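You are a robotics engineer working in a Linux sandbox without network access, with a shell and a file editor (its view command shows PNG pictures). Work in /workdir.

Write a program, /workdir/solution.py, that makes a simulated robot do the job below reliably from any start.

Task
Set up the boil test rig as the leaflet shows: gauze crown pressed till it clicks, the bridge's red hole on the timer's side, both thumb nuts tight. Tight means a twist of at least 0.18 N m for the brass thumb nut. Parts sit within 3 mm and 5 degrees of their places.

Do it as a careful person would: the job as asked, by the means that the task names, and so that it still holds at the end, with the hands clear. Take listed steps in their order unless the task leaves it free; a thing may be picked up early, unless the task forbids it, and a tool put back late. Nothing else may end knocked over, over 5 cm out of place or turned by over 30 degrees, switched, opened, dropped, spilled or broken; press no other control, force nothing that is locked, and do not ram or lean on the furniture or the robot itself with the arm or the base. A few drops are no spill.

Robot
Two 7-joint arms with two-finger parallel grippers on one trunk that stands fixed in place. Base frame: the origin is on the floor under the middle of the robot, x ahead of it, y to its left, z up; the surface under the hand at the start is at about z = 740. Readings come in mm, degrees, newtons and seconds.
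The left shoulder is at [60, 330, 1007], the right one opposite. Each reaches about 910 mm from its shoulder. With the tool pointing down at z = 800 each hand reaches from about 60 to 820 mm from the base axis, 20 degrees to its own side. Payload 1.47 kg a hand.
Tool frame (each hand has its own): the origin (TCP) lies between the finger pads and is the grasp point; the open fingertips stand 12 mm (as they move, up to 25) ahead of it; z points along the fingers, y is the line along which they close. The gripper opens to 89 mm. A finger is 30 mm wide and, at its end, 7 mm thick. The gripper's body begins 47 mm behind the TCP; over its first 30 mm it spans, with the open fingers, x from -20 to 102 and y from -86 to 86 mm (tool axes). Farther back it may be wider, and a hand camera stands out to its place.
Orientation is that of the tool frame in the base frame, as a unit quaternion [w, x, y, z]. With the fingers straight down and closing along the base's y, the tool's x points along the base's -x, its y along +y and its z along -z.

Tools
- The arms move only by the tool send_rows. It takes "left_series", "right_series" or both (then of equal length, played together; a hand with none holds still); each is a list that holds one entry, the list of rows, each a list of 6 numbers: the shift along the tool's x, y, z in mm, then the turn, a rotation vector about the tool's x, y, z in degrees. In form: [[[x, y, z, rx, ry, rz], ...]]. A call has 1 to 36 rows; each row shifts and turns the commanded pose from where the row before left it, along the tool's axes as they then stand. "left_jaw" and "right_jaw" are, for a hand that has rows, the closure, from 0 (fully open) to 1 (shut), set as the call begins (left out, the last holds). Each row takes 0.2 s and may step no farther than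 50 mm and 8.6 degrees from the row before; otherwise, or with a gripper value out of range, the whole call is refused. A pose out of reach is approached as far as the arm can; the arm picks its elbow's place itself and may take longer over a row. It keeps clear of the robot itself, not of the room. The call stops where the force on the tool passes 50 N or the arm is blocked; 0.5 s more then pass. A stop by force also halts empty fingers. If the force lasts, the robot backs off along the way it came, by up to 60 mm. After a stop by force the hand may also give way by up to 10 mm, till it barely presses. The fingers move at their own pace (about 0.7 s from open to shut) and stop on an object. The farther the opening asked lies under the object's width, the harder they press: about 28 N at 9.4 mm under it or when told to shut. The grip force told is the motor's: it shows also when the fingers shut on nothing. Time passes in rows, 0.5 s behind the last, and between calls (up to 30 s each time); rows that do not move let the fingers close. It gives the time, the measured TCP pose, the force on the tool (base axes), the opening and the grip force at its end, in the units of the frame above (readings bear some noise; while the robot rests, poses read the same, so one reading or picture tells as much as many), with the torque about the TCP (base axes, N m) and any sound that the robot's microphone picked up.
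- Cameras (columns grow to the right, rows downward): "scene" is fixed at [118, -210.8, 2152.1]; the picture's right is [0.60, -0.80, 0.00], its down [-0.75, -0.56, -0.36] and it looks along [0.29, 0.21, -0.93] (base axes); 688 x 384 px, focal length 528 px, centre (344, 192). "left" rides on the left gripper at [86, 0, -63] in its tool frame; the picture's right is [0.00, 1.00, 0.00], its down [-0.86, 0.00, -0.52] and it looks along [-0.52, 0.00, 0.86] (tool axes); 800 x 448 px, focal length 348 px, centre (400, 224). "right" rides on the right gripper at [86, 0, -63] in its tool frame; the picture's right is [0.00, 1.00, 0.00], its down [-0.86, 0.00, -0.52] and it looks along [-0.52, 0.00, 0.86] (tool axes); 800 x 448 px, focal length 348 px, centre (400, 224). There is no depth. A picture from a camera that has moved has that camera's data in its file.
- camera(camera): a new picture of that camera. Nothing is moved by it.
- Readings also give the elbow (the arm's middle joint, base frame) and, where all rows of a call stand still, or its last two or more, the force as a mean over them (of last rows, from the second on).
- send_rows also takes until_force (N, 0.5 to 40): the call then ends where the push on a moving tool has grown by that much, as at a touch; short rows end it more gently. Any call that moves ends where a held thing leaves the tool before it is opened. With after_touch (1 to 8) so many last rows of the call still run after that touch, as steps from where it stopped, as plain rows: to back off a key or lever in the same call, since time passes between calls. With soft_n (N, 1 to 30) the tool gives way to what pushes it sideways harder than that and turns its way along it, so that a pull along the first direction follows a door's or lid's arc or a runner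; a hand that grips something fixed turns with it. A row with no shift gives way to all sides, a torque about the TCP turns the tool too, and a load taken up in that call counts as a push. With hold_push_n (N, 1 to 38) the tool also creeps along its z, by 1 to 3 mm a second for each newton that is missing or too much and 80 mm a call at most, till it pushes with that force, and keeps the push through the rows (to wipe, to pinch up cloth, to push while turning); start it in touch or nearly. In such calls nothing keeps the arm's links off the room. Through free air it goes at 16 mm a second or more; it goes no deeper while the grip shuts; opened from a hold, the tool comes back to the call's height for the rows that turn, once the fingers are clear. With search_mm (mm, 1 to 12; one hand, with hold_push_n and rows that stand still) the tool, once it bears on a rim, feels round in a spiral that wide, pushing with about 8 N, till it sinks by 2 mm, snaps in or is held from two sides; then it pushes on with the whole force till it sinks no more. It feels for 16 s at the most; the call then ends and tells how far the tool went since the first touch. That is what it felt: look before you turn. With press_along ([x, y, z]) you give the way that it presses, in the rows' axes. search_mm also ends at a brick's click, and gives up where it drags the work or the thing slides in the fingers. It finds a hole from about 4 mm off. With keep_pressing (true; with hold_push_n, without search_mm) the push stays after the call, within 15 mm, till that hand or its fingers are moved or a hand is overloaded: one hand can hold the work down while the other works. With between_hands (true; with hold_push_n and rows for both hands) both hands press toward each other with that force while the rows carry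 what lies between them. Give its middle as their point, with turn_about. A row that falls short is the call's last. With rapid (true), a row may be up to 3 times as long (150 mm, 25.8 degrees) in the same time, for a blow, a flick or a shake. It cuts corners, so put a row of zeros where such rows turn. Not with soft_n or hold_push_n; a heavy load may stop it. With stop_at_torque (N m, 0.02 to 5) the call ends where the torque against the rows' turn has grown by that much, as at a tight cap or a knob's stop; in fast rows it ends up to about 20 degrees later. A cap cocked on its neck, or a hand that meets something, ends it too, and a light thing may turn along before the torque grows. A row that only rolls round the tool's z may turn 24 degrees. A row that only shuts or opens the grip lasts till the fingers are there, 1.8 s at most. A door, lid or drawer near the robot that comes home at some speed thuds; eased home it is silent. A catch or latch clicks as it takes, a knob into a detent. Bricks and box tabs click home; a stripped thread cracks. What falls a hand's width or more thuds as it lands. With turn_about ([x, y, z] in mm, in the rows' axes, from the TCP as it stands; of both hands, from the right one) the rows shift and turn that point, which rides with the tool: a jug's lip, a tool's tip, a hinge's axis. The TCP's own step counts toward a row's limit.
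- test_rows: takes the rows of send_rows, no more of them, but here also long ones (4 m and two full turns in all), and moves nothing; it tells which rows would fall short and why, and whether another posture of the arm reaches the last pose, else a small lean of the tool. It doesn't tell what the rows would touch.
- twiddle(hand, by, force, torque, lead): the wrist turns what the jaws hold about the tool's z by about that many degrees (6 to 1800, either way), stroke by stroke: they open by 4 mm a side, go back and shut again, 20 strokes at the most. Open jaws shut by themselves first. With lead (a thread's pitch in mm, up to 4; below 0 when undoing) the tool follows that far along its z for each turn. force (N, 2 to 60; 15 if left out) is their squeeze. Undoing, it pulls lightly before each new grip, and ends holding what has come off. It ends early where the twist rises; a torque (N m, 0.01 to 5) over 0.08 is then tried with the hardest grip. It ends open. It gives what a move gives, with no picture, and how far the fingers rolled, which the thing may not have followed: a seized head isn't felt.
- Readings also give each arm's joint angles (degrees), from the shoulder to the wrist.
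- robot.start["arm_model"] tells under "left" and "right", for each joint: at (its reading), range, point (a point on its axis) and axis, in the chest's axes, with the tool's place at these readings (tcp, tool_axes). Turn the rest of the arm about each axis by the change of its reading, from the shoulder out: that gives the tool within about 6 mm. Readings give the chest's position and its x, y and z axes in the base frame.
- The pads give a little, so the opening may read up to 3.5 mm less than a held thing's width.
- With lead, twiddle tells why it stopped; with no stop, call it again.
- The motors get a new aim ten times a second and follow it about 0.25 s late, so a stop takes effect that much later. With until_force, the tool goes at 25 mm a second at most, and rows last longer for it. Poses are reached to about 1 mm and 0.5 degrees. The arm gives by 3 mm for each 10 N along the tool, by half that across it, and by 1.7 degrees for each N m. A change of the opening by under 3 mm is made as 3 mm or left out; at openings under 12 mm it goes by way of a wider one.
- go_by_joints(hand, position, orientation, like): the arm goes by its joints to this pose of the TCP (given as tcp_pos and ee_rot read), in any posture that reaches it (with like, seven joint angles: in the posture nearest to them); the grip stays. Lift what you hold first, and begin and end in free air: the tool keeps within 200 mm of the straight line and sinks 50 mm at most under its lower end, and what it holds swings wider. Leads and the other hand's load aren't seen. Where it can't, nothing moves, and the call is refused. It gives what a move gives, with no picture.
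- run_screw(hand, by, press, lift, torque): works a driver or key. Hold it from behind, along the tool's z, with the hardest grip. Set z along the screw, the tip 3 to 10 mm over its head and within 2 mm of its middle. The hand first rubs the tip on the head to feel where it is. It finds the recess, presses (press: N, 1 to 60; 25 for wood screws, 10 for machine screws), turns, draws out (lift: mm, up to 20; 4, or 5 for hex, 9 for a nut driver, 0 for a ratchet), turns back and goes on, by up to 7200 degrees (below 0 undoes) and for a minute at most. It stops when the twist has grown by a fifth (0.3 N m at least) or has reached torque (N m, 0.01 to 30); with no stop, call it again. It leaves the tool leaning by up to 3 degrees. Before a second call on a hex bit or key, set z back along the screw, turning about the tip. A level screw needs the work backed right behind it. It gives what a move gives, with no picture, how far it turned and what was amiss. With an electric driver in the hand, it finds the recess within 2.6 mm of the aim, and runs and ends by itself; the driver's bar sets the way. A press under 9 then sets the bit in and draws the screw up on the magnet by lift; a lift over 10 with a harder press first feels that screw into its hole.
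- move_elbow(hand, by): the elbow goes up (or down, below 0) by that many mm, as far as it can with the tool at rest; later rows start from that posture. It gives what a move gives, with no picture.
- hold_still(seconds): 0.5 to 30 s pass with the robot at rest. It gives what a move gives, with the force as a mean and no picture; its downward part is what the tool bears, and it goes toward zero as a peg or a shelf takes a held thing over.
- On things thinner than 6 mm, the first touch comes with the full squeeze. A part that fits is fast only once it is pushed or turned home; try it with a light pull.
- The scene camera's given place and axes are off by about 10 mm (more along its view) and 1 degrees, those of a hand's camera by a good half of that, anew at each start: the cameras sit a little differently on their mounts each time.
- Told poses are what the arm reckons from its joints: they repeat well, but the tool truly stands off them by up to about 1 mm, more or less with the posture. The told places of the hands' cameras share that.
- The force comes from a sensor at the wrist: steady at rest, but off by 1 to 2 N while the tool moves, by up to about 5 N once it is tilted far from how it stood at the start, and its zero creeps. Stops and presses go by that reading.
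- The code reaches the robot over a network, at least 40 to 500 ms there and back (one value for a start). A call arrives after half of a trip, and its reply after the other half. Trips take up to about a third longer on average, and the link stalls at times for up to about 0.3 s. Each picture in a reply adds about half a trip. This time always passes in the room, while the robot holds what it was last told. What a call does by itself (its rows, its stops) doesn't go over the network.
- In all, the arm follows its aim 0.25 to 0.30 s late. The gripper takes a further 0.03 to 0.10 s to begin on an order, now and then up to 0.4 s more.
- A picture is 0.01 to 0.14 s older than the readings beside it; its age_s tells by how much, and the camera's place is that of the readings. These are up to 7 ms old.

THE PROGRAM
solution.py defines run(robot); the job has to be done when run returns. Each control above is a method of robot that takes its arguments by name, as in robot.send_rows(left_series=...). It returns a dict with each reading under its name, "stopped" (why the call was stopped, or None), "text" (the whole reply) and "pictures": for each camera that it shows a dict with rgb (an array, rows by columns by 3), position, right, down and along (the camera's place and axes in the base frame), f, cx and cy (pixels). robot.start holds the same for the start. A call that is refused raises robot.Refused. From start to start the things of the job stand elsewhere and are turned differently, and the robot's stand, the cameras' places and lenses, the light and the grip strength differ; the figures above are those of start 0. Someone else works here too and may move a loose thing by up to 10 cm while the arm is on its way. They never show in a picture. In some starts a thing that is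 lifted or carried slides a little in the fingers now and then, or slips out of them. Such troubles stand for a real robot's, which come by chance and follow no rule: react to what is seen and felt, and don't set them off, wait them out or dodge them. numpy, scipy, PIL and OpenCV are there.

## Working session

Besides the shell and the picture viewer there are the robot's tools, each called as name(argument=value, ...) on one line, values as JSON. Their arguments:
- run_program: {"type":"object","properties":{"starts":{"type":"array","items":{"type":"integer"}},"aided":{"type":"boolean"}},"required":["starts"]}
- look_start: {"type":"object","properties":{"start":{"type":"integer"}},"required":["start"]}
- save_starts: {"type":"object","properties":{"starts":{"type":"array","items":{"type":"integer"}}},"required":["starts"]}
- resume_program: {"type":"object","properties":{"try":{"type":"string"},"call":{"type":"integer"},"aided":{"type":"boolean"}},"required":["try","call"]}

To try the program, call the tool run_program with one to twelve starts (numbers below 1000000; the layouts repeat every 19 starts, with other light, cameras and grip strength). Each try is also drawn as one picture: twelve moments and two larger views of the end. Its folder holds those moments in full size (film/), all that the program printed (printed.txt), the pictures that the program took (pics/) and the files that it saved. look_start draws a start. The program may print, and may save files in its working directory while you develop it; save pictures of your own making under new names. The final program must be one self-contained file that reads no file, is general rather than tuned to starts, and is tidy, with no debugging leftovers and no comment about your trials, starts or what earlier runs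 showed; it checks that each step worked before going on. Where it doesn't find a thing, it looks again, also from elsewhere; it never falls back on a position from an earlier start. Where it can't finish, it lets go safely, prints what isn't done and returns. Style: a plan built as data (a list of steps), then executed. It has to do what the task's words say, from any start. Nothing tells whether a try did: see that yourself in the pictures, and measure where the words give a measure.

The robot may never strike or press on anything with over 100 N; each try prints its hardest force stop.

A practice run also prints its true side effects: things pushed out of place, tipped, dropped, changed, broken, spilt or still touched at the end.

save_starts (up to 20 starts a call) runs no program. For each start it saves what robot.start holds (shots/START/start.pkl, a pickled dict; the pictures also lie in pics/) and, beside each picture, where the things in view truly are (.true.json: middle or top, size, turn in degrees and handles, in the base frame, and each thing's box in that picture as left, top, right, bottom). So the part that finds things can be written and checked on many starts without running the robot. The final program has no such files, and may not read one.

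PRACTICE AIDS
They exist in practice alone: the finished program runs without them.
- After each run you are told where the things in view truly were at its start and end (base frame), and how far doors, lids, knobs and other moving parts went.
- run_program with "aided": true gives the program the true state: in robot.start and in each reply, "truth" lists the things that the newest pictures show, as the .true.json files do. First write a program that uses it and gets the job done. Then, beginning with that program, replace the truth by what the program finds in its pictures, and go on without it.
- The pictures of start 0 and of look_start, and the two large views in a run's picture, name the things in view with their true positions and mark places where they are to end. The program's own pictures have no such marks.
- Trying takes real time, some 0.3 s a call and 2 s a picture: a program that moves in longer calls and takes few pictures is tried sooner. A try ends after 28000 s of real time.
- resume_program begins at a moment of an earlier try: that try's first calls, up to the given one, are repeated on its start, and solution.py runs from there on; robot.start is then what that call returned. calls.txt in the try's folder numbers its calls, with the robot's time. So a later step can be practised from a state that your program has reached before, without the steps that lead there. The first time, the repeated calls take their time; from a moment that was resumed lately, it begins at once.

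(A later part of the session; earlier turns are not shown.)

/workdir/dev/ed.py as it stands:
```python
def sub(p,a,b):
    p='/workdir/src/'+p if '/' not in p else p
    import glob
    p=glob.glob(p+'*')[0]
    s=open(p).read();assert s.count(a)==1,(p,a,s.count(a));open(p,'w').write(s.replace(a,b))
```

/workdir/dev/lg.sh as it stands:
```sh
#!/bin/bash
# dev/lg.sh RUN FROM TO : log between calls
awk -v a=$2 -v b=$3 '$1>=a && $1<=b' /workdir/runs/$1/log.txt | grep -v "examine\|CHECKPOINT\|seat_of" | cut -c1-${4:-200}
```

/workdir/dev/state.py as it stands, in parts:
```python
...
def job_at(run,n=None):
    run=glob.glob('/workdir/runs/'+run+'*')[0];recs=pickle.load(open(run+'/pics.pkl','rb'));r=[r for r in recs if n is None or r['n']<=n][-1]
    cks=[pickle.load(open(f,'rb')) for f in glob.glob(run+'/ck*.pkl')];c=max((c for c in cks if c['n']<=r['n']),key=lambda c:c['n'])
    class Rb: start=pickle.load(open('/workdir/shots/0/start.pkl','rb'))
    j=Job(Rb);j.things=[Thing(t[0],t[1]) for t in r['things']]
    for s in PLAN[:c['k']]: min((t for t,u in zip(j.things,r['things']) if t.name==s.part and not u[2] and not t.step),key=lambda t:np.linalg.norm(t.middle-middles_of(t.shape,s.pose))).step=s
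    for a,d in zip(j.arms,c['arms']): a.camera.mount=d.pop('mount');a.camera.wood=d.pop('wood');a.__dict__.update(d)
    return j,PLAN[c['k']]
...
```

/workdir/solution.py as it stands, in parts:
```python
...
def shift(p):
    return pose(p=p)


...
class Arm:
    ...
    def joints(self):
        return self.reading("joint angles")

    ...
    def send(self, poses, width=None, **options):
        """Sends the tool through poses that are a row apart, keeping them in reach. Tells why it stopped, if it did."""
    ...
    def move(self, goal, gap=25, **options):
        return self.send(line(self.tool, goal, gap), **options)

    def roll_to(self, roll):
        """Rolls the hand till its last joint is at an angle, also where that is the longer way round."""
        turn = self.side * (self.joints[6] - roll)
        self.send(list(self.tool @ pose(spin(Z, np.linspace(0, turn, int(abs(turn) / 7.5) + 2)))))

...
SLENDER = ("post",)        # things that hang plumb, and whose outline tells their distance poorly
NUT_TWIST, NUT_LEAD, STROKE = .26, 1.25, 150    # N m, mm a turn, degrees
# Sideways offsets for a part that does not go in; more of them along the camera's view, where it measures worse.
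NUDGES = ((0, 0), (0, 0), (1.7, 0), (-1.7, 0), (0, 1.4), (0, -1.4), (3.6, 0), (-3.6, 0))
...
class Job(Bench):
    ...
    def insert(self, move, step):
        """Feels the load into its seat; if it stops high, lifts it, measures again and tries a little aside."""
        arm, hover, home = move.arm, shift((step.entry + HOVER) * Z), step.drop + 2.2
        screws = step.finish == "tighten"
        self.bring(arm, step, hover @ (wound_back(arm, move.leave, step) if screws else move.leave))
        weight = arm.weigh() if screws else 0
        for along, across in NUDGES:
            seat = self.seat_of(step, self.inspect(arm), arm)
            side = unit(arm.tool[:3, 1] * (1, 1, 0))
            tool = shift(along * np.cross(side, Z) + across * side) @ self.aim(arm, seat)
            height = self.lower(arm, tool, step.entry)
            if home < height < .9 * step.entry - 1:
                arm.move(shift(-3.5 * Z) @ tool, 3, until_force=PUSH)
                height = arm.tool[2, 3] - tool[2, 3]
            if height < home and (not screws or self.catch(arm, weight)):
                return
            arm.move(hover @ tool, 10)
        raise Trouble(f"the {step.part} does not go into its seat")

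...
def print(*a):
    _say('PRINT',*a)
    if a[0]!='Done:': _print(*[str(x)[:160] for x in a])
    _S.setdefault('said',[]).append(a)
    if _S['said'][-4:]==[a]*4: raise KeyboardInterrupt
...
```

```bash
cd /workdir; for f in runs/03[013]*/log.txt; do awk -v f=$(echo $f | sed 's/runs.0//; s/_start/\//; s/.log.txt//') '/> insert Move\([a-z]* screen/{on=1;s="";n=0} on&&/< lower/{s=s" "$4;n++} on&&/until_force=9/{s=s"P"} on&&/< inspect/{e=$0; sub(/.*err/,"",e); ins=e} on&&(/< check/||/PRINT/){ if(n>1||s~/P/){c=$0; sub(/.*err/,"",c); print f, s, "|", substr(ins,1,62), "|", substr(c,1,34)}; on=0; tot++}' $f; done | cut -c1-200 | head -30; dev/lg.sh 033_start95 284 301 170 | head -16
```

```text
31/85  3.78P -1.14 | [0.1 -0.4 -0.7] t2/2 0.36/110 0.45 0.49 0.35 0.36 0.32 0.60 | [0.7 0.1 0.2] t0/0 0.50/337 0.29 0
31/88  16.04 16.14 16.14 16.34 16.14 16.14 16.34 16.14 | [4.6 -2.3 10.9] t0/1 0.20/38 0.22 0.28 0.21 0.26 0.21 0.26 |  336 PRINT near windscreen in the 
33/101  5.36 5.26 5.36 5.66 5.86 4.76 6.06 5.86 | [-2.5 0.5 -1.6] t0/4 0.18/123 0.18 0.22 0.14 0.13 0.13 0.18 |  336 PRINT near windscreen in the 
33/95  5.66 4.96 5.86 5.16 3.86P | [-2.8 1.5 -2. ] t0/5 0.42/83 0.46 0.50 0.45 0.49 0.43 0.49 | [-7. 2.1 -4.2] t1/10 0.46/340 0.36
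 290 < locate 3views <screen [106.6 254.8 31. ] t9>err[0.3 -0.4 -0. ] t9/9
 290 > take Move(left screen c3.6 w3 p-22 lean16/22 seat) [750s/1341s]
 292 support 0.64/124 [128.6 230.1 -16.5]
 293 . l until_force=5 p [102.5 270.6 88.5] F [-0.2 -1.1 -0.4] w 16.5 0.1
 294 . l left_jaw=1.0 p [102.5 270.6 88.4] F [-0.2 -1. -0.2] w 3.9 25.4
 295 < inspect [59. -3.4 99.5 103.9 -123.7 20.6] err[-0.9 2.2 -2.2] t9/7 0.29/104 0.29 0.33 0.23 0.22 0.21 0.32
 296 . l until_force=12 p [102.1 270.8 118.9] F [-0.9 -0.5 -0.4] w 3.9 25.7
 297 < inspect [59. -3.4 99.5 103.9 -123.7 20.6] err[-1.3 2.4 -2.7] t9/7 0.23/104 0.24 0.32 0.21 0.20 0.18 0.28
 297 > insert Move(left screen c3.6 w3 p-22 lean16/22 seat) 'near windscree' [761s/1357s]
 299 < inspect [59. -3.4 98.8 104.3 -123.7 20.1] err[-2.7 0.4 -1.5] t1/4 0.32/104 0.39 0.42 0.29 0.33 0.29 0.39
 300 . l until_force=4.0 p [-58.7 4.5 126.8] F [-0.7 -1. 0.1] w 3.9 25.8
 301 < inspect [59. -3.4 98.8 104.3 -123.7 20.1] err[-2.6 1. -1.8] t0/5 0.39/82 0.42 0.45 0.39 0.42 0.44 0.42
```

```bash
cd /workdir; python3 - <<'E'
exec(open('/workdir/dev/ed.py').read())
sub('60','''        for along, across in NUDGES:
''','''        for along, across in NUDGES[:2] if step.part in THIN else NUDGES:
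''')
sub('60','''NUT_TWIST, NUT_LEAD''','''THIN = ("screen",)         # things that can sit askew between the pads, so that only a new grip helps
NUT_TWIST, NUT_LEAD''')
E
cat src/*.py > solution.py; python3 -m py_compile solution.py; rm -rf __pycache__; head -24 solution.py; awk 'length>130' solution.py | wc -l; grep -n -i "truth\|debug\|open(\|pickle\|start [0-9]\|trial\|/workdir" solution.py | head; python3 - <<'E'
import ast,collections,re
s=open('/workdir/solution.py').read();t=ast.parse(s)
names=[n.name for n in ast.walk(t) if isinstance(n,(ast.FunctionDef,ast.ClassDef))]+[x.id for n in t.body if isinstance(n,ast.Assign) for tg in n.targets for x in ast.walk(tg) if isinstance(x,ast.Name)]+[a.asname or a.name for n in t.body if isinstance(n,(ast.Import,ast.ImportFrom)) for a in n.names]
print('unused',[n for n in set(names) if len(re.findall(r'\b'+n+r'\b',s))<2])
E
cat > /tmp/t.py <<'E'
exec(open('/workdir/dev/core.py').read());exec(open('/workdir/dev/state.py').read())
j,step=job_at('033_start112',642);a=j.arms[0]
class R:
    def send_rows(s,**k): print(np.array(k['right_series'])[0].sum(0).round(1),len(k['right_series'][0]));return dict(a.reply,stopped=None,text='')
a.robot=R();a.send([a.tool]);a.move(shift(30*Z)@a.tool,5);a.roll_to(a.joints[6]-100);a.move(shift(700*X)@a.tool)
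E
OMP_NUM_THREADS=1 python3 /tmp/t.py
```

```text
"""Sets up the boil test rig, part by part, in the order of the leaflet.

The hand cameras find each part by fitting a model of its edges to the pictures. Each step of PLAN
picks a grip that suits both where the part lies and where it goes, measures the part in the hand,
feels it into its seat and checks the result. Lengths are in mm, angles in degrees, poses are 4x4.
"""
from copy import copy
from dataclasses import dataclass
from functools import cached_property
from itertools import product

import cv2
import numpy as np
from scipy.optimize import least_squares
from scipy.spatial import cKDTree
from scipy.spatial.transform import Rotation

X, Y, Z = np.eye(3)


# ---------------------------------------------------------------- geometry

def unit(v):
    return v / np.maximum(np.linalg.norm(v, axis=-1, keepdims=True), 1e-9)
3
638:# Rounds of a search: sharpness of the cues, how far poses are shaken, trials for each pose, poses kept.
727:    def fittest(self, trials, level, count, gap):
728:        """Of each row of trial poses the best one, and of these the leaders."""
729:        scores = self.rate(trials.reshape(-1, 4, 4), level).reshape(trials.shape[:2])
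730:        return self.leaders(trials[np.arange(len(trials)), scores.argmax(1)], scores.max(1), count, gap)
740:            trials = shift(middles + shake[..., :3]) @ pose(R) @ shift(-middles) @ poses[:, None]
742:                trials = settle(self.shape, trials)
743:            poses = self.fittest(trials, level, count, stray + 1)
unused ['run']
[0. 0. 0. 0. 0. 0.] 1
[-14.2   0.1 -26.4   0.    0.    0. ] 7
[   0.    0.    0.    0.    0. -100.] 15
[-616.7    1.2  331.2    0.     0.     0. ] 29
```

run_program(starts=[114,131,116,117])

```text
start 114: the program ran to its end; ended at 1882 s after 645 calls; force stops 0; side effects: none; picture: runs/034_start114/film.png
truly, at the start (base frame, mm): cream heat pad middle [424.0, 417.0, 755.0], turned -118.0 degrees; blue burner cup middle [419.0, 334.0, 756.0], turned -12.0 degrees; black felt wick middle [503.0, 410.0, 763.0], turned -173.0 degrees; tall mesh pot stand middle [616.0, 389.0, 784.0], turned 75.0 degrees; tapered test pot middle [478.0, -173.0, 781.0], turned -105.0 degrees; vented test pot lid middle [448.0, -296.0, 764.0], turned 43.0 degrees; half windscreen middle [776.0, 301.0, 791.0], turned 49.0 degrees; half windscreen middle [690.0, -162.0, 794.0], turned 70.0 degrees; square post middle [580.0, -205.0, 831.0], turned -90.0 degrees; square post middle [580.0, -275.0, 831.0], turned -90.0 degrees; thermometer bridge middle [535.0, 50.0, 757.0], turned -90.0 degrees; blue dial thermometer middle [612.0, -316.0, 769.0], turned 179.0 degrees; red dial thermometer middle [721.0, -290.0, 810.0], turned -90.0 degrees; yellow timer middle [480.0, -57.0, 761.0], turned -47.0 degrees; gauze crown middle [606.0, 293.0, 760.0], turned -123.0 degrees; brass thumb nut middle [480.0, 130.0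, 759.0], turned 135.0 degrees
truly, at the end (base frame, mm): cream heat pad middle [666.0, 50.0, 768.0], turned 81.0 degrees; tall mesh pot stand middle [666.0, 51.0, 794.0], turned -90.0 degrees; tapered test pot middle [673.0, 51.0, 847.0], turned -90.0 degrees; vented test pot lid middle [665.0, 50.0, 882.0], turned -101.0 degrees; half windscreen middle [633.0, 50.0, 804.0], turned 90.0 degrees; half windscreen middle [697.0, 51.0, 804.0], turned -90.0 degrees; square post middle [665.0, 146.0, 841.0], turned -91.0 degrees; square post middle [665.0, -45.0, 841.0], turned -1.0 degrees; thermometer bridge middle [665.0, 51.0, 907.0], turned -90.0 degrees; blue dial thermometer middle [666.0, 50.0, 883.0], turned 176.0 degrees; red dial thermometer middle [665.0, 4.0, 872.0], turned -83.0 degrees; yellow timer middle [612.0, -40.0, 771.0], turned -90.0 degrees; gauze crown middle [665.0, 50.0, 790.0], turned -108.0 degrees; brass thumb nut middle [665.0, -45.0, 919.0], turned 98.0 degrees; brass thumb nut middle [665.0, 146.0, 919.0], turned 7.0 degrees
Done: heat pad in the inner ring
Done: burner cup on the pad
Done: wick in the cup
Done: gauze crown clicked onto the cup
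Done: mesh stand round the burner
Done: pot on the stand
Done: lid on the pot
Done: far windscreen in the groove
Done: near windscreen in the groove
Done: left post in its socket
Done: right post in its socket
Done: bridge on the posts, red hole on the timer's side
Done: left thumb nut tight
Done: right thumb nut tight
Done: blue thermometer in the blue hole
Done: red thermometer in the red hole
Done: timer in its frame

start 131: the program ran to its end; ended at 2634 s after 817 calls; force stops 0; side effects: none; picture: runs/034_start131/film.png
truly, at the start (base frame, mm): cream heat pad middle [433.0, 185.0, 758.0], turned -90.0 degrees; blue burner cup middle [435.0, 292.0, 760.0], turned -11.0 degrees; black felt wick middle [420.0, 113.0, 763.0], turned 139.0 degrees; tall mesh pot stand middle [557.0, 316.0, 784.0], turned -36.0 degrees; tapered test pot middle [399.0, -185.0, 781.0], turned 114.0 degrees; vented test pot lid middle [433.0, -300.0, 764.0], turned -90.0 degrees; half windscreen middle [766.0, 306.0, 768.0], turned -89.0 degrees; half windscreen middle [690.0, -226.0, 794.0], turned -88.0 degrees; square post middle [530.0, -255.0, 831.0], turned -90.0 degrees; square post middle [530.0, -325.0, 831.0], turned -90.0 degrees; thermometer bridge middle [485.0, 0.0, 757.0], turned -90.0 degrees; blue dial thermometer middle [591.0, -309.0, 762.0], turned -37.0 degrees; red dial thermometer middle [673.0, -340.0, 810.0], turned -90.0 degrees; yellow timer middle [441.0, -372.0, 761.0], turned -70.0 degrees; gauze crown middle [569.0, 187.0, 760.0], turned 8.0 degrees; brass thumb nut middle [420.0, 45.0, 759.0], turned -90.0 degrees
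truly, at the end (base frame, mm): cream heat pad middle [615.0, 1.0, 768.0], turned -12.0 degrees; tall mesh pot stand middle [616.0, 1.0, 794.0], turned -90.0 degrees; tapered test pot middle [623.0, 2.0, 847.0], turned -88.0 degrees; vented test pot lid middle [615.0, 1.0, 882.0], turned 14.0 degrees; half windscreen middle [583.0, 1.0, 804.0], turned 90.0 degrees; half windscreen middle [647.0, 1.0, 804.0], turned -89.0 degrees; square post middle [615.0, 96.0, 841.0], turned -2.0 degrees; square post middle [615.0, -94.0, 841.0], turned -92.0 degrees; thermometer bridge middle [615.0, 2.0, 907.0], turned -90.0 degrees; blue dial thermometer middle [615.0, 2.0, 883.0], turned 115.0 degrees; red dial thermometer middle [615.0, -46.0, 872.0], turned 30.0 degrees; yellow timer middle [562.0, -90.0, 771.0], turned -89.0 degrees; gauze crown middle [615.0, 0.0, 790.0], turned -49.0 degrees; brass thumb nut middle [615.0, 96.0, 919.0], turned 64.0 degrees; brass thumb nut middle [615.0, -94.0, 919.0], turned -143.0 degrees
finding the parts: the plate is not where it was seen
finding the parts: the plate is not where it was seen
Done: heat pad in the inner ring
Done: burner cup on the pad
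Done: wick in the cup
Done: gauze crown clicked onto the cup
Done: mesh stand round the burner
Done: pot on the stand
Done: lid on the pot
Done: far windscreen in the groove
Done: near windscreen in the groove
Done: left post in its socket
Done: right post in its socket
Done: bridge on the posts, red hole on the timer's side
Done: left thumb nut tight
Done: right thumb nut tight
Done: blue thermometer in the blue hole
Done: red thermometer in the red hole
Done: timer in its frame

start 116: the program ran to its end; ended at 2123 s after 691 calls; force stops 0; side effects: none; picture: runs/034_start116/film.png
truly, at the start (base frame, mm): cream heat pad middle [483.0, 185.0, 758.0], turned -90.0 degrees; blue burner cup middle [483.0, 273.0, 760.0], turned -90.0 degrees; black felt wick middle [447.0, 392.0, 758.0], turned 130.0 degrees; tall mesh pot stand middle [598.0, 328.0, 784.0], turned -77.0 degrees; tapered test pot middle [472.0, -191.0, 781.0], turned -76.0 degrees; vented test pot lid middle [471.0, -334.0, 764.0], turned -112.0 degrees; half windscreen middle [793.0, 304.0, 789.0], turned 48.0 degrees; half windscreen middle [708.0, -210.0, 794.0], turned 17.0 degrees; square post middle [580.0, -255.0, 831.0], turned -90.0 degrees; square post middle [580.0, -325.0, 831.0], turned -90.0 degrees; thermometer bridge middle [535.0, 0.0, 757.0], turned -90.0 degrees; blue dial thermometer middle [669.0, -301.0, 769.0], turned -86.0 degrees; red dial thermometer middle [722.0, -340.0, 810.0], turned -90.0 degrees; yellow timer middle [632.0, -374.0, 761.0], turned 2.0 degrees; gauze crown middle [599.0, 169.0, 760.0], turned 1.0 degrees; brass thumb nut middle [424.0, 72.0, 750.0], turned 51.0 degrees
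truly, at the end (base frame, mm): cream heat pad middle [666.0, 0.0, 768.0], turned -30.0 degrees; tall mesh pot stand middle [665.0, -1.0, 794.0], turned 90.0 degrees; tapered test pot middle [673.0, 0.0, 847.0], turned -89.0 degrees; vented test pot lid middle [665.0, -1.0, 882.0], turned 163.0 degrees; half windscreen middle [633.0, 0.0, 804.0], turned 90.0 degrees; half windscreen middle [697.0, 0.0, 804.0], turned -90.0 degrees; square post middle [665.0, 95.0, 841.0], turned -1.0 degrees; square post middle [665.0, -94.0, 841.0], turned -91.0 degrees; thermometer bridge middle [665.0, 0.0, 907.0], turned -90.0 degrees; blue dial thermometer middle [665.0, 1.0, 883.0], turned 49.0 degrees; red dial thermometer middle [665.0, -47.0, 872.0], turned 29.0 degrees; yellow timer middle [612.0, -90.0, 771.0], turned -89.0 degrees; brass thumb nut middle [665.0, -94.0, 919.0], turned -28.0 degrees; brass thumb nut middle [665.0, 95.0, 919.0], turned 14.0 degrees
Done: heat pad in the inner ring
Done: burner cup on the pad
Done: wick in the cup
Done: gauze crown clicked onto the cup
mesh stand round the burner: the stand does not show in its seat
Done: mesh stand round the burner
Done: pot on the stand
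Done: lid on the pot
Done: far windscreen in the groove
near windscreen in the groove: stopped in row 4 (left hand): the held thing left the tool; the commanded pose is now the measured one
Done: near windscreen in the groove
Done: left post in its socket
Done: right post in its socket
Done: bridge on the posts, red hole on the timer's side
Done: left thumb nut tight
Done: right thumb nut tight
Done: blue thermometer in the blue hole
Done: red thermometer in the red hole
Done: timer in its frame

start 117: the program ran to its end; ended at 2419 s after 745 calls; force stops 0; side effects: none; picture: runs/034_start117/film.png
truly, at the start (base frame, mm): cream heat pad middle [447.0, 84.0, 758.0], turned -25.0 degrees; blue burner cup middle [573.0, 329.0, 760.0], turned -84.0 degrees; black felt wick middle [655.0, 317.0, 763.0], turned -8.0 degrees; tall mesh pot stand middle [584.0, 148.0, 784.0], turned 146.0 degrees; tapered test pot middle [515.0, -244.0, 781.0], turned -176.0 degrees; vented test pot lid middle [440.0, -380.0, 764.0], turned -64.0 degrees; half windscreen middle [746.0, 129.0, 791.0], turned 173.0 degrees; half windscreen middle [730.0, -305.0, 791.0], turned -25.0 degrees; square post middle [580.0, -305.0, 831.0], turned -90.0 degrees; square post middle [580.0, -375.0, 831.0], turned -90.0 degrees; thermometer bridge middle [535.0, -50.0, 757.0], turned -90.0 degrees; blue dial thermometer middle [671.0, -420.0, 769.0], turned 78.0 degrees; red dial thermometer middle [721.0, -390.0, 810.0], turned -90.0 degrees; yellow timer middle [470.0, -98.0, 761.0], turned 140.0 degrees; gauze crown middle [483.0, 186.0, 760.0], turned -19.0 degrees; brass thumb nut middle [448.0, 16.0, 759.0], turned 6.0 degrees
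truly, at the end (base frame, mm): tall mesh pot stand middle [665.0, -49.0, 794.0], turned -90.0 degrees; tapered test pot middle [673.0, -49.0, 847.0], turned -90.0 degrees; vented test pot lid middle [666.0, -48.0, 882.0], turned 104.0 degrees; half windscreen middle [633.0, -49.0, 804.0], turned 90.0 degrees; half windscreen middle [698.0, -50.0, 804.0], turned -90.0 degrees; square post middle [665.0, -144.0, 841.0], turned -91.0 degrees; square post middle [666.0, 45.0, 841.0], turned 178.0 degrees; thermometer bridge middle [666.0, -49.0, 907.0], turned -90.0 degrees; blue dial thermometer middle [667.0, -49.0, 883.0], turned -34.0 degrees; red dial thermometer middle [666.0, -97.0, 872.0], turned -30.0 degrees; yellow timer middle [613.0, -139.0, 771.0], turned -90.0 degrees; gauze crown middle [664.0, -51.0, 790.0], turned -177.0 degrees; brass thumb nut middle [666.0, 45.0, 919.0], turned -29.0 degrees; brass thumb nut middle [665.0, -144.0, 919.0], turned 0.0 degrees
Done: heat pad in the inner ring
Done: burner cup on the pad
Done: wick in the cup
Done: gauze crown clicked onto the cup
Done: mesh stand round the burner
Done: pot on the stand
Done: lid on the pot
Done: far windscreen in the groove
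Done: near windscreen in the groove
Done: left post in its socket
Done: right post in its socket
Done: bridge on the posts, red hole on the timer's side
Done: left thumb nut tight
Done: right thumb nut tight
Done: blue thermometer in the blue hole
Done: red thermometer in the red hole
Done: timer in its frame
```

```bash
cd /workdir; head -75 runs/034_start131/calls.txt | awk '{printf "%s:%s:%s ", $1,$2,substr($4,1,4)}' | cut -c1-1500; ls runs/034_start131/pics | head -40 | tr '\n' ' '
```

```text
1:2.3:go_b 2:3.9:go_b 3:7.2:send 4:8.8:send 5:9.2:came 6:13.8:send 7:14.2:came 8:18.6:send 9:19.0:came 10:23.4:send 11:23.8:came 12:28.1:send 13:28.5:came 14:33.7:send 15:35.7:go_b 16:38.0:send 17:38.4:came 18:42.6:send 19:43.1:came 20:49.8:send 21:50.2:came 22:55.6:send 23:57.5:go_b 24:59.9:send 25:60.3:came 26:62.6:send 27:63.9:send 28:67.3:send 29:69.2:send 30:72.8:send 31:73.2:came 32:77.2:send 33:77.7:came 34:82.1:send 35:82.4:came 36:86.8:send 37:87.2:came 38:91.5:send 39:91.9:came 40:96.3:send 41:98.4:go_b 42:100.6:send 43:101.0:came 44:105.3:send 45:105.7:came 46:112.5:send 47:112.9:came 48:118.2:send 49:120.1:go_b 50:122.3:send 51:122.7:came 52:125.0:send 53:126.4:send 54:129.8:send 55:131.7:send 56:135.3:send 57:135.7:came 58:139.7:send 59:140.1:came 60:144.3:send 61:144.8:came 62:149.1:send 63:149.5:came 64:153.8:send 65:154.2:came 66:158.7:send 67:160.6:go_b 68:162.8:send 69:163.2:came 70:167.6:send 71:168.1:came 72:174.7:send 73:175.1:came 74:180.4:send 75:182.2:go_b 
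000_left.json 000_left.png 000_right.json 000_right.png 000_scene.json 000_scene.png 006_right.json 006_right.png 009_right.json 009_right.png 011_right.json 011_right.png 014_right.json 014_right.png 017_right.json 017_right.png 022_right.json 022_right.png 025_right.json 025_right.png 028_right.json 028_right.png 033_right.json 033_right.png 041_right.json 041_right.png 044_right.json 044_right.png 046_right.json 046_right.png 049_right.json 049_right.png 052_right.json 052_right.png 057_right.json 057_right.png 060_right.json 060_right.png 063_right.json 063_right.png 
```

run_program(starts=[121,123,126,129])

```text
start 121: the program ran to its end; ended at 1936 s after 628 calls; force stops 0; side effects: none; picture: runs/035_start121/film.png
truly, at the start (base frame, mm): cream heat pad middle [447.0, 237.0, 758.0], turned -103.0 degrees; blue burner cup middle [614.0, 308.0, 760.0], turned -115.0 degrees; black felt wick middle [491.0, 322.0, 763.0], turned 176.0 degrees; tall mesh pot stand middle [530.0, 250.0, 784.0], turned -90.0 degrees; tapered test pot middle [417.0, -229.0, 781.0], turned -81.0 degrees; vented test pot lid middle [433.0, -411.0, 764.0], turned -74.0 degrees; half windscreen middle [674.0, 174.0, 794.0], turned -76.0 degrees; half windscreen middle [640.0, -278.0, 794.0], turned -56.0 degrees; square post middle [530.0, -305.0, 831.0], turned -90.0 degrees; square post middle [530.0, -375.0, 831.0], turned -90.0 degrees; thermometer bridge middle [485.0, -50.0, 757.0], turned -90.0 degrees; blue dial thermometer middle [606.0, -390.0, 799.0], turned -90.0 degrees; red dial thermometer middle [700.0, -433.0, 754.0], turned -68.0 degrees; yellow timer middle [516.0, -265.0, 761.0], turned -163.0 degrees; gauze crown middle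 [558.0, 128.0, 760.0], turned -177.0 degrees; brass thumb nut middle [447.0, 146.0, 759.0], turned -108.0 degrees
truly, at the end (base frame, mm): cream heat pad middle [616.0, -50.0, 768.0], turned -17.0 degrees; tall mesh pot stand middle [615.0, -50.0, 794.0], turned 90.0 degrees; tapered test pot middle [623.0, -50.0, 847.0], turned -90.0 degrees; vented test pot lid middle [616.0, -50.0, 882.0], turned 64.0 degrees; half windscreen middle [584.0, -50.0, 804.0], turned 90.0 degrees; half windscreen middle [648.0, -50.0, 804.0], turned -90.0 degrees; square post middle [615.0, -145.0, 841.0], turned -92.0 degrees; square post middle [615.0, 45.0, 841.0], turned 180.0 degrees; thermometer bridge middle [615.0, -50.0, 907.0], turned -90.0 degrees; blue dial thermometer middle [615.0, -51.0, 883.0], turned 44.0 degrees; red dial thermometer middle [615.0, -98.0, 872.0], turned 99.0 degrees; yellow timer middle [562.0, -140.0, 771.0], turned -90.0 degrees; gauze crown middle [615.0, -51.0, 790.0], turned 76.0 degrees; brass thumb nut middle [615.0, 45.0, 919.0], turned 15.0 degrees; brass thumb nut middle [615.0, -145.0, 919.0], turned -160.0 degrees
Done: heat pad in the inner ring
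Done: burner cup on the pad
Done: wick in the cup
Done: gauze crown clicked onto the cup
Done: mesh stand round the burner
Done: pot on the stand
Done: lid on the pot
Done: far windscreen in the groove
Done: near windscreen in the groove
Done: left post in its socket
Done: right post in its socket
Done: bridge on the posts, red hole on the timer's side
Done: left thumb nut tight
Done: right thumb nut tight
Done: blue thermometer in the blue hole
Done: red thermometer in the red hole
timer in its frame: the timer has slid too far in the fingers
Done: timer in its frame

start 123: the program ran to its end; ended at 2008 s after 666 calls; force stops 0; side effects: none; picture: runs/035_start123/film.png
truly, at the start (base frame, mm): cream heat pad middle [363.0, 89.0, 758.0], turned -137.0 degrees; blue burner cup middle [383.0, 173.0, 760.0], turned -90.0 degrees; black felt wick middle [358.0, 300.0, 757.0], turned -72.0 degrees; tall mesh pot stand middle [500.0, 219.0, 784.0], turned -41.0 degrees; tapered test pot middle [370.0, -502.0, 776.0], turned -97.0 degrees; vented test pot lid middle [399.0, -395.0, 764.0], turned -94.0 degrees; half windscreen middle [605.0, 150.0, 794.0], turned -90.0 degrees; half windscreen middle [605.0, -320.0, 794.0], turned -90.0 degrees; square post middle [480.0, -355.0, 831.0], turned -90.0 degrees; square post middle [480.0, -425.0, 831.0], turned -90.0 degrees; thermometer bridge middle [435.0, -100.0, 757.0], turned -90.0 degrees; blue dial thermometer middle [553.0, -415.0, 769.0], turned -92.0 degrees; red dial thermometer middle [621.0, -440.0, 810.0], turned -90.0 degrees; yellow timer middle [477.0, -296.0, 761.0], turned 49.0 degrees; gauze crown middle [474.0, 104.0, 760.0], turned 134.0 degrees; brass thumb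 nut middle [369.0, -3.0, 759.0], turned -15.0 degrees
truly, at the end (base frame, mm): cream heat pad middle [566.0, -99.0, 768.0], turned -166.0 degrees; tall mesh pot stand middle [565.0, -100.0, 794.0], turned 90.0 degrees; tapered test pot middle [573.0, -101.0, 847.0], turned -89.0 degrees; vented test pot lid middle [566.0, -101.0, 882.0], turned -32.0 degrees; half windscreen middle [533.0, -100.0, 804.0], turned 90.0 degrees; half windscreen middle [597.0, -100.0, 804.0], turned -90.0 degrees; square post middle [565.0, -195.0, 841.0], turned -91.0 degrees; square post middle [565.0, -5.0, 841.0], turned -1.0 degrees; thermometer bridge middle [566.0, -99.0, 907.0], turned -90.0 degrees; blue dial thermometer middle [565.0, -99.0, 883.0], turned 18.0 degrees; red dial thermometer middle [566.0, -146.0, 872.0], turned -16.0 degrees; yellow timer middle [512.0, -190.0, 771.0], turned -90.0 degrees; brass thumb nut middle [565.0, -5.0, 919.0], turned 145.0 degrees; brass thumb nut middle [565.0, -195.0, 919.0], turned 156.0 degrees
Done: heat pad in the inner ring
Done: burner cup on the pad
Done: wick in the cup
Done: gauze crown clicked onto the cup
Done: mesh stand round the burner
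Done: pot on the stand
Done: lid on the pot
Done: far windscreen in the groove
Done: near windscreen in the groove
Done: left post in its socket
Done: right post in its socket
Done: bridge on the posts, red hole on the timer's side
Done: left thumb nut tight
Done: right thumb nut tight
Done: blue thermometer in the blue hole
Done: red thermometer in the red hole
Done: timer in its frame

start 126: the program ran to its end; ended at 1985 s after 653 calls; force stops 0; side effects: none; picture: runs/035_start126/film.png
truly, at the start (base frame, mm): cream heat pad middle [443.0, 52.0, 758.0], turned -114.0 degrees; blue burner cup middle [459.0, 222.0, 760.0], turned 120.0 degrees; black felt wick middle [541.0, 274.0, 763.0], turned 98.0 degrees; tall mesh pot stand middle [580.0, 200.0, 784.0], turned -90.0 degrees; tapered test pot middle [477.0, -278.0, 781.0], turned 127.0 degrees; vented test pot lid middle [495.0, -442.0, 764.0], turned -104.0 degrees; half windscreen middle [779.0, 164.0, 790.0], turned 10.0 degrees; half windscreen middle [697.0, -295.0, 794.0], turned 176.0 degrees; square post middle [580.0, -355.0, 831.0], turned -90.0 degrees; square post middle [580.0, -425.0, 831.0], turned -90.0 degrees; thermometer bridge middle [539.0, -77.0, 757.0], turned 77.0 degrees; blue dial thermometer middle [598.0, -467.0, 769.0], turned 156.0 degrees; red dial thermometer middle [722.0, -440.0, 810.0], turned -90.0 degrees; yellow timer middle [590.0, -285.0, 761.0], turned -90.0 degrees; gauze crown middle [633.0, 77.0, 760.0], turned 2.0 degrees; brass thumb nut middle [448.0, -23.0, 759.0], turned -143.0 degrees
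truly, at the end (base frame, mm): tall mesh pot stand middle [665.0, -100.0, 794.0], turned 90.0 degrees; tapered test pot middle [672.0, -100.0, 847.0], turned -90.0 degrees; vented test pot lid middle [665.0, -101.0, 882.0], turned -168.0 degrees; half windscreen middle [633.0, -100.0, 804.0], turned 90.0 degrees; half windscreen middle [697.0, -99.0, 804.0], turned -90.0 degrees; square post middle [665.0, -194.0, 841.0], turned -91.0 degrees; square post middle [665.0, -5.0, 841.0], turned 179.0 degrees; thermometer bridge middle [665.0, -99.0, 907.0], turned -90.0 degrees; blue dial thermometer middle [666.0, -100.0, 883.0], turned 26.0 degrees; red dial thermometer middle [666.0, -147.0, 872.0], turned -20.0 degrees; yellow timer middle [613.0, -189.0, 771.0], turned -90.0 degrees; brass thumb nut middle [665.0, -5.0, 919.0], turned 23.0 degrees; brass thumb nut middle [665.0, -194.0, 919.0], turned 20.0 degrees
Done: heat pad in the inner ring
Done: burner cup on the pad
Done: wick in the cup
Done: gauze crown clicked onto the cup
Done: mesh stand round the burner
Done: pot on the stand
Done: lid on the pot
Done: far windscreen in the groove
near windscreen in the groove: the screen does not go into its seat
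Done: near windscreen in the groove
Done: left post in its socket
Done: right post in its socket
Done: bridge on the posts, red hole on the timer's side
Done: left thumb nut tight
Done: right thumb nut tight
Done: blue thermometer in the blue hole
Done: red thermometer in the red hole
Done: timer in its frame

start 129: the program ran to its end; ended at 2079 s after 668 calls; force stops 0; side effects: none; picture: runs/035_start129/film.png
truly, at the start (base frame, mm): cream heat pad middle [325.0, 41.0, 755.0], turned -90.0 degrees; blue burner cup middle [341.0, -39.0, 760.0], turned 152.0 degrees; black felt wick middle [328.0, 195.0, 760.0], turned -171.0 degrees; tall mesh pot stand middle [469.0, 278.0, 784.0], turned -133.0 degrees; tapered test pot middle [412.0, -275.0, 781.0], turned -96.0 degrees; vented test pot lid middle [360.0, -436.0, 764.0], turned -104.0 degrees; half windscreen middle [650.0, 179.0, 790.0], turned -133.0 degrees; half windscreen middle [615.0, -281.0, 794.0], turned -164.0 degrees; square post middle [480.0, -355.0, 831.0], turned -90.0 degrees; square post middle [480.0, -425.0, 831.0], turned -90.0 degrees; thermometer bridge middle [442.0, -94.0, 757.0], turned -81.0 degrees; blue dial thermometer middle [556.0, -440.0, 799.0], turned -90.0 degrees; red dial thermometer middle [526.0, -360.0, 762.0], turned 52.0 degrees; yellow timer middle [501.0, -275.0, 761.0], turned -52.0 degrees; gauze crown middle [391.0, 123.0, 760.0], turned 1.0 degrees; brass thumb nut middle [547.0, 163.0, 759.0], turned 177.0 degrees
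truly, at the end (base frame, mm): cream heat pad middle [565.0, -100.0, 768.0], turned -64.0 degrees; blue burner cup middle [564.0, -101.0, 778.0], turned 139.0 degrees; tall mesh pot stand middle [565.0, -99.0, 794.0], turned -90.0 degrees; tapered test pot middle [574.0, -99.0, 847.0], turned -90.0 degrees; vented test pot lid middle [566.0, -98.0, 882.0], turned -8.0 degrees; half windscreen middle [532.0, -100.0, 804.0], turned 90.0 degrees; half windscreen middle [598.0, -99.0, 804.0], turned -90.0 degrees; square post middle [565.0, -194.0, 841.0], turned -91.0 degrees; square post middle [565.0, -5.0, 841.0], turned -1.0 degrees; thermometer bridge middle [566.0, -99.0, 907.0], turned -90.0 degrees; blue dial thermometer middle [567.0, -99.0, 883.0], turned -115.0 degrees; red dial thermometer middle [565.0, -146.0, 872.0], turned -163.0 degrees; yellow timer middle [513.0, -190.0, 771.0], turned -90.0 degrees; gauze crown middle [564.0, -101.0, 790.0], turned 82.0 degrees; brass thumb nut middle [565.0, -5.0, 919.0], turned -160.0 degrees; brass thumb nut middle [565.0, -194.0, 919.0], turned -130.0 degrees
Done: heat pad in the inner ring
Done: burner cup on the pad
Done: wick in the cup
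Done: gauze crown clicked onto the cup
mesh stand round the burner: the stand does not show in its seat
Done: mesh stand round the burner
Done: pot on the stand
Done: lid on the pot
Done: far windscreen in the groove
Done: near windscreen in the groove
Done: left post in its socket
Done: right post in its socket
Done: bridge on the posts, red hole on the timer's side
Done: left thumb nut tight
Done: right thumb nut tight
Done: blue thermometer in the blue hole
Done: red thermometer in the red hole
Done: timer in its frame
```

run_program(starts=[118])

```text
start 118: the program ran to its end; ended at 1998 s after 632 calls; force stops 0; side effects: none; picture: runs/036_start118/film.png
truly, at the start (base frame, mm): cream heat pad middle [465.0, 63.0, 758.0], turned 150.0 degrees; blue burner cup middle [419.0, 184.0, 756.0], turned 164.0 degrees; black felt wick middle [480.0, 301.0, 756.0], turned -167.0 degrees; tall mesh pot stand middle [639.0, 302.0, 779.0], turned -38.0 degrees; tapered test pot middle [449.0, -276.0, 781.0], turned -155.0 degrees; vented test pot lid middle [450.0, -422.0, 764.0], turned -67.0 degrees; half windscreen middle [709.0, 143.0, 794.0], turned 154.0 degrees; half windscreen middle [679.0, -336.0, 794.0], turned 65.0 degrees; square post middle [580.0, -355.0, 831.0], turned -90.0 degrees; square post middle [580.0, -425.0, 831.0], turned -90.0 degrees; thermometer bridge middle [535.0, -100.0, 757.0], turned -90.0 degrees; blue dial thermometer middle [656.0, -440.0, 799.0], turned -90.0 degrees; red dial thermometer middle [722.0, -440.0, 810.0], turned -90.0 degrees; yellow timer middle [550.0, -490.0, 756.0], turned -180.0 degrees; gauze crown middle [583.0, 155.0, 760.0], turned 67.0 degrees; brass thumb nut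 middle [470.0, -55.0, 759.0], turned -90.0 degrees
truly, at the end (base frame, mm): tall mesh pot stand middle [666.0, -100.0, 794.0], turned -90.0 degrees; tapered test pot middle [674.0, -100.0, 847.0], turned -90.0 degrees; vented test pot lid middle [666.0, -100.0, 882.0], turned -128.0 degrees; half windscreen middle [634.0, -99.0, 804.0], turned 90.0 degrees; half windscreen middle [698.0, -99.0, 804.0], turned -90.0 degrees; square post middle [665.0, -194.0, 841.0], turned -92.0 degrees; square post middle [665.0, -5.0, 841.0], turned 179.0 degrees; thermometer bridge middle [666.0, -100.0, 907.0], turned -90.0 degrees; blue dial thermometer middle [666.0, -100.0, 883.0], turned -154.0 degrees; red dial thermometer middle [666.0, -147.0, 872.0], turned -26.0 degrees; yellow timer middle [612.0, -190.0, 771.0], turned -90.0 degrees; brass thumb nut middle [665.0, -5.0, 919.0], turned 87.0 degrees; brass thumb nut middle [665.0, -194.0, 919.0], turned -59.0 degrees
Done: heat pad in the inner ring
Done: burner cup on the pad
wick in the cup: stopped in row 29 (left hand): the held thing left the tool; the commanded pose is now the measured one
Done: wick in the cup
Done: gauze crown clicked onto the cup
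Done: mesh stand round the burner
Done: pot on the stand
Done: lid on the pot
Done: far windscreen in the groove
Done: near windscreen in the groove
Done: left post in its socket
Done: right post in its socket
Done: bridge on the posts, red hole on the timer's side
left thumb nut tight: the nut slipped out of the fingers
Done: left thumb nut tight
Done: right thumb nut tight
Done: blue thermometer in the blue hole
Done: red thermometer in the red hole
Done: timer in its frame
```

```bash
cd /workdir; cmp solution.py runs/034_start114/solution.py && echo same; head -c 400 runs/005_start2/printed.txt
```

```text
same
```

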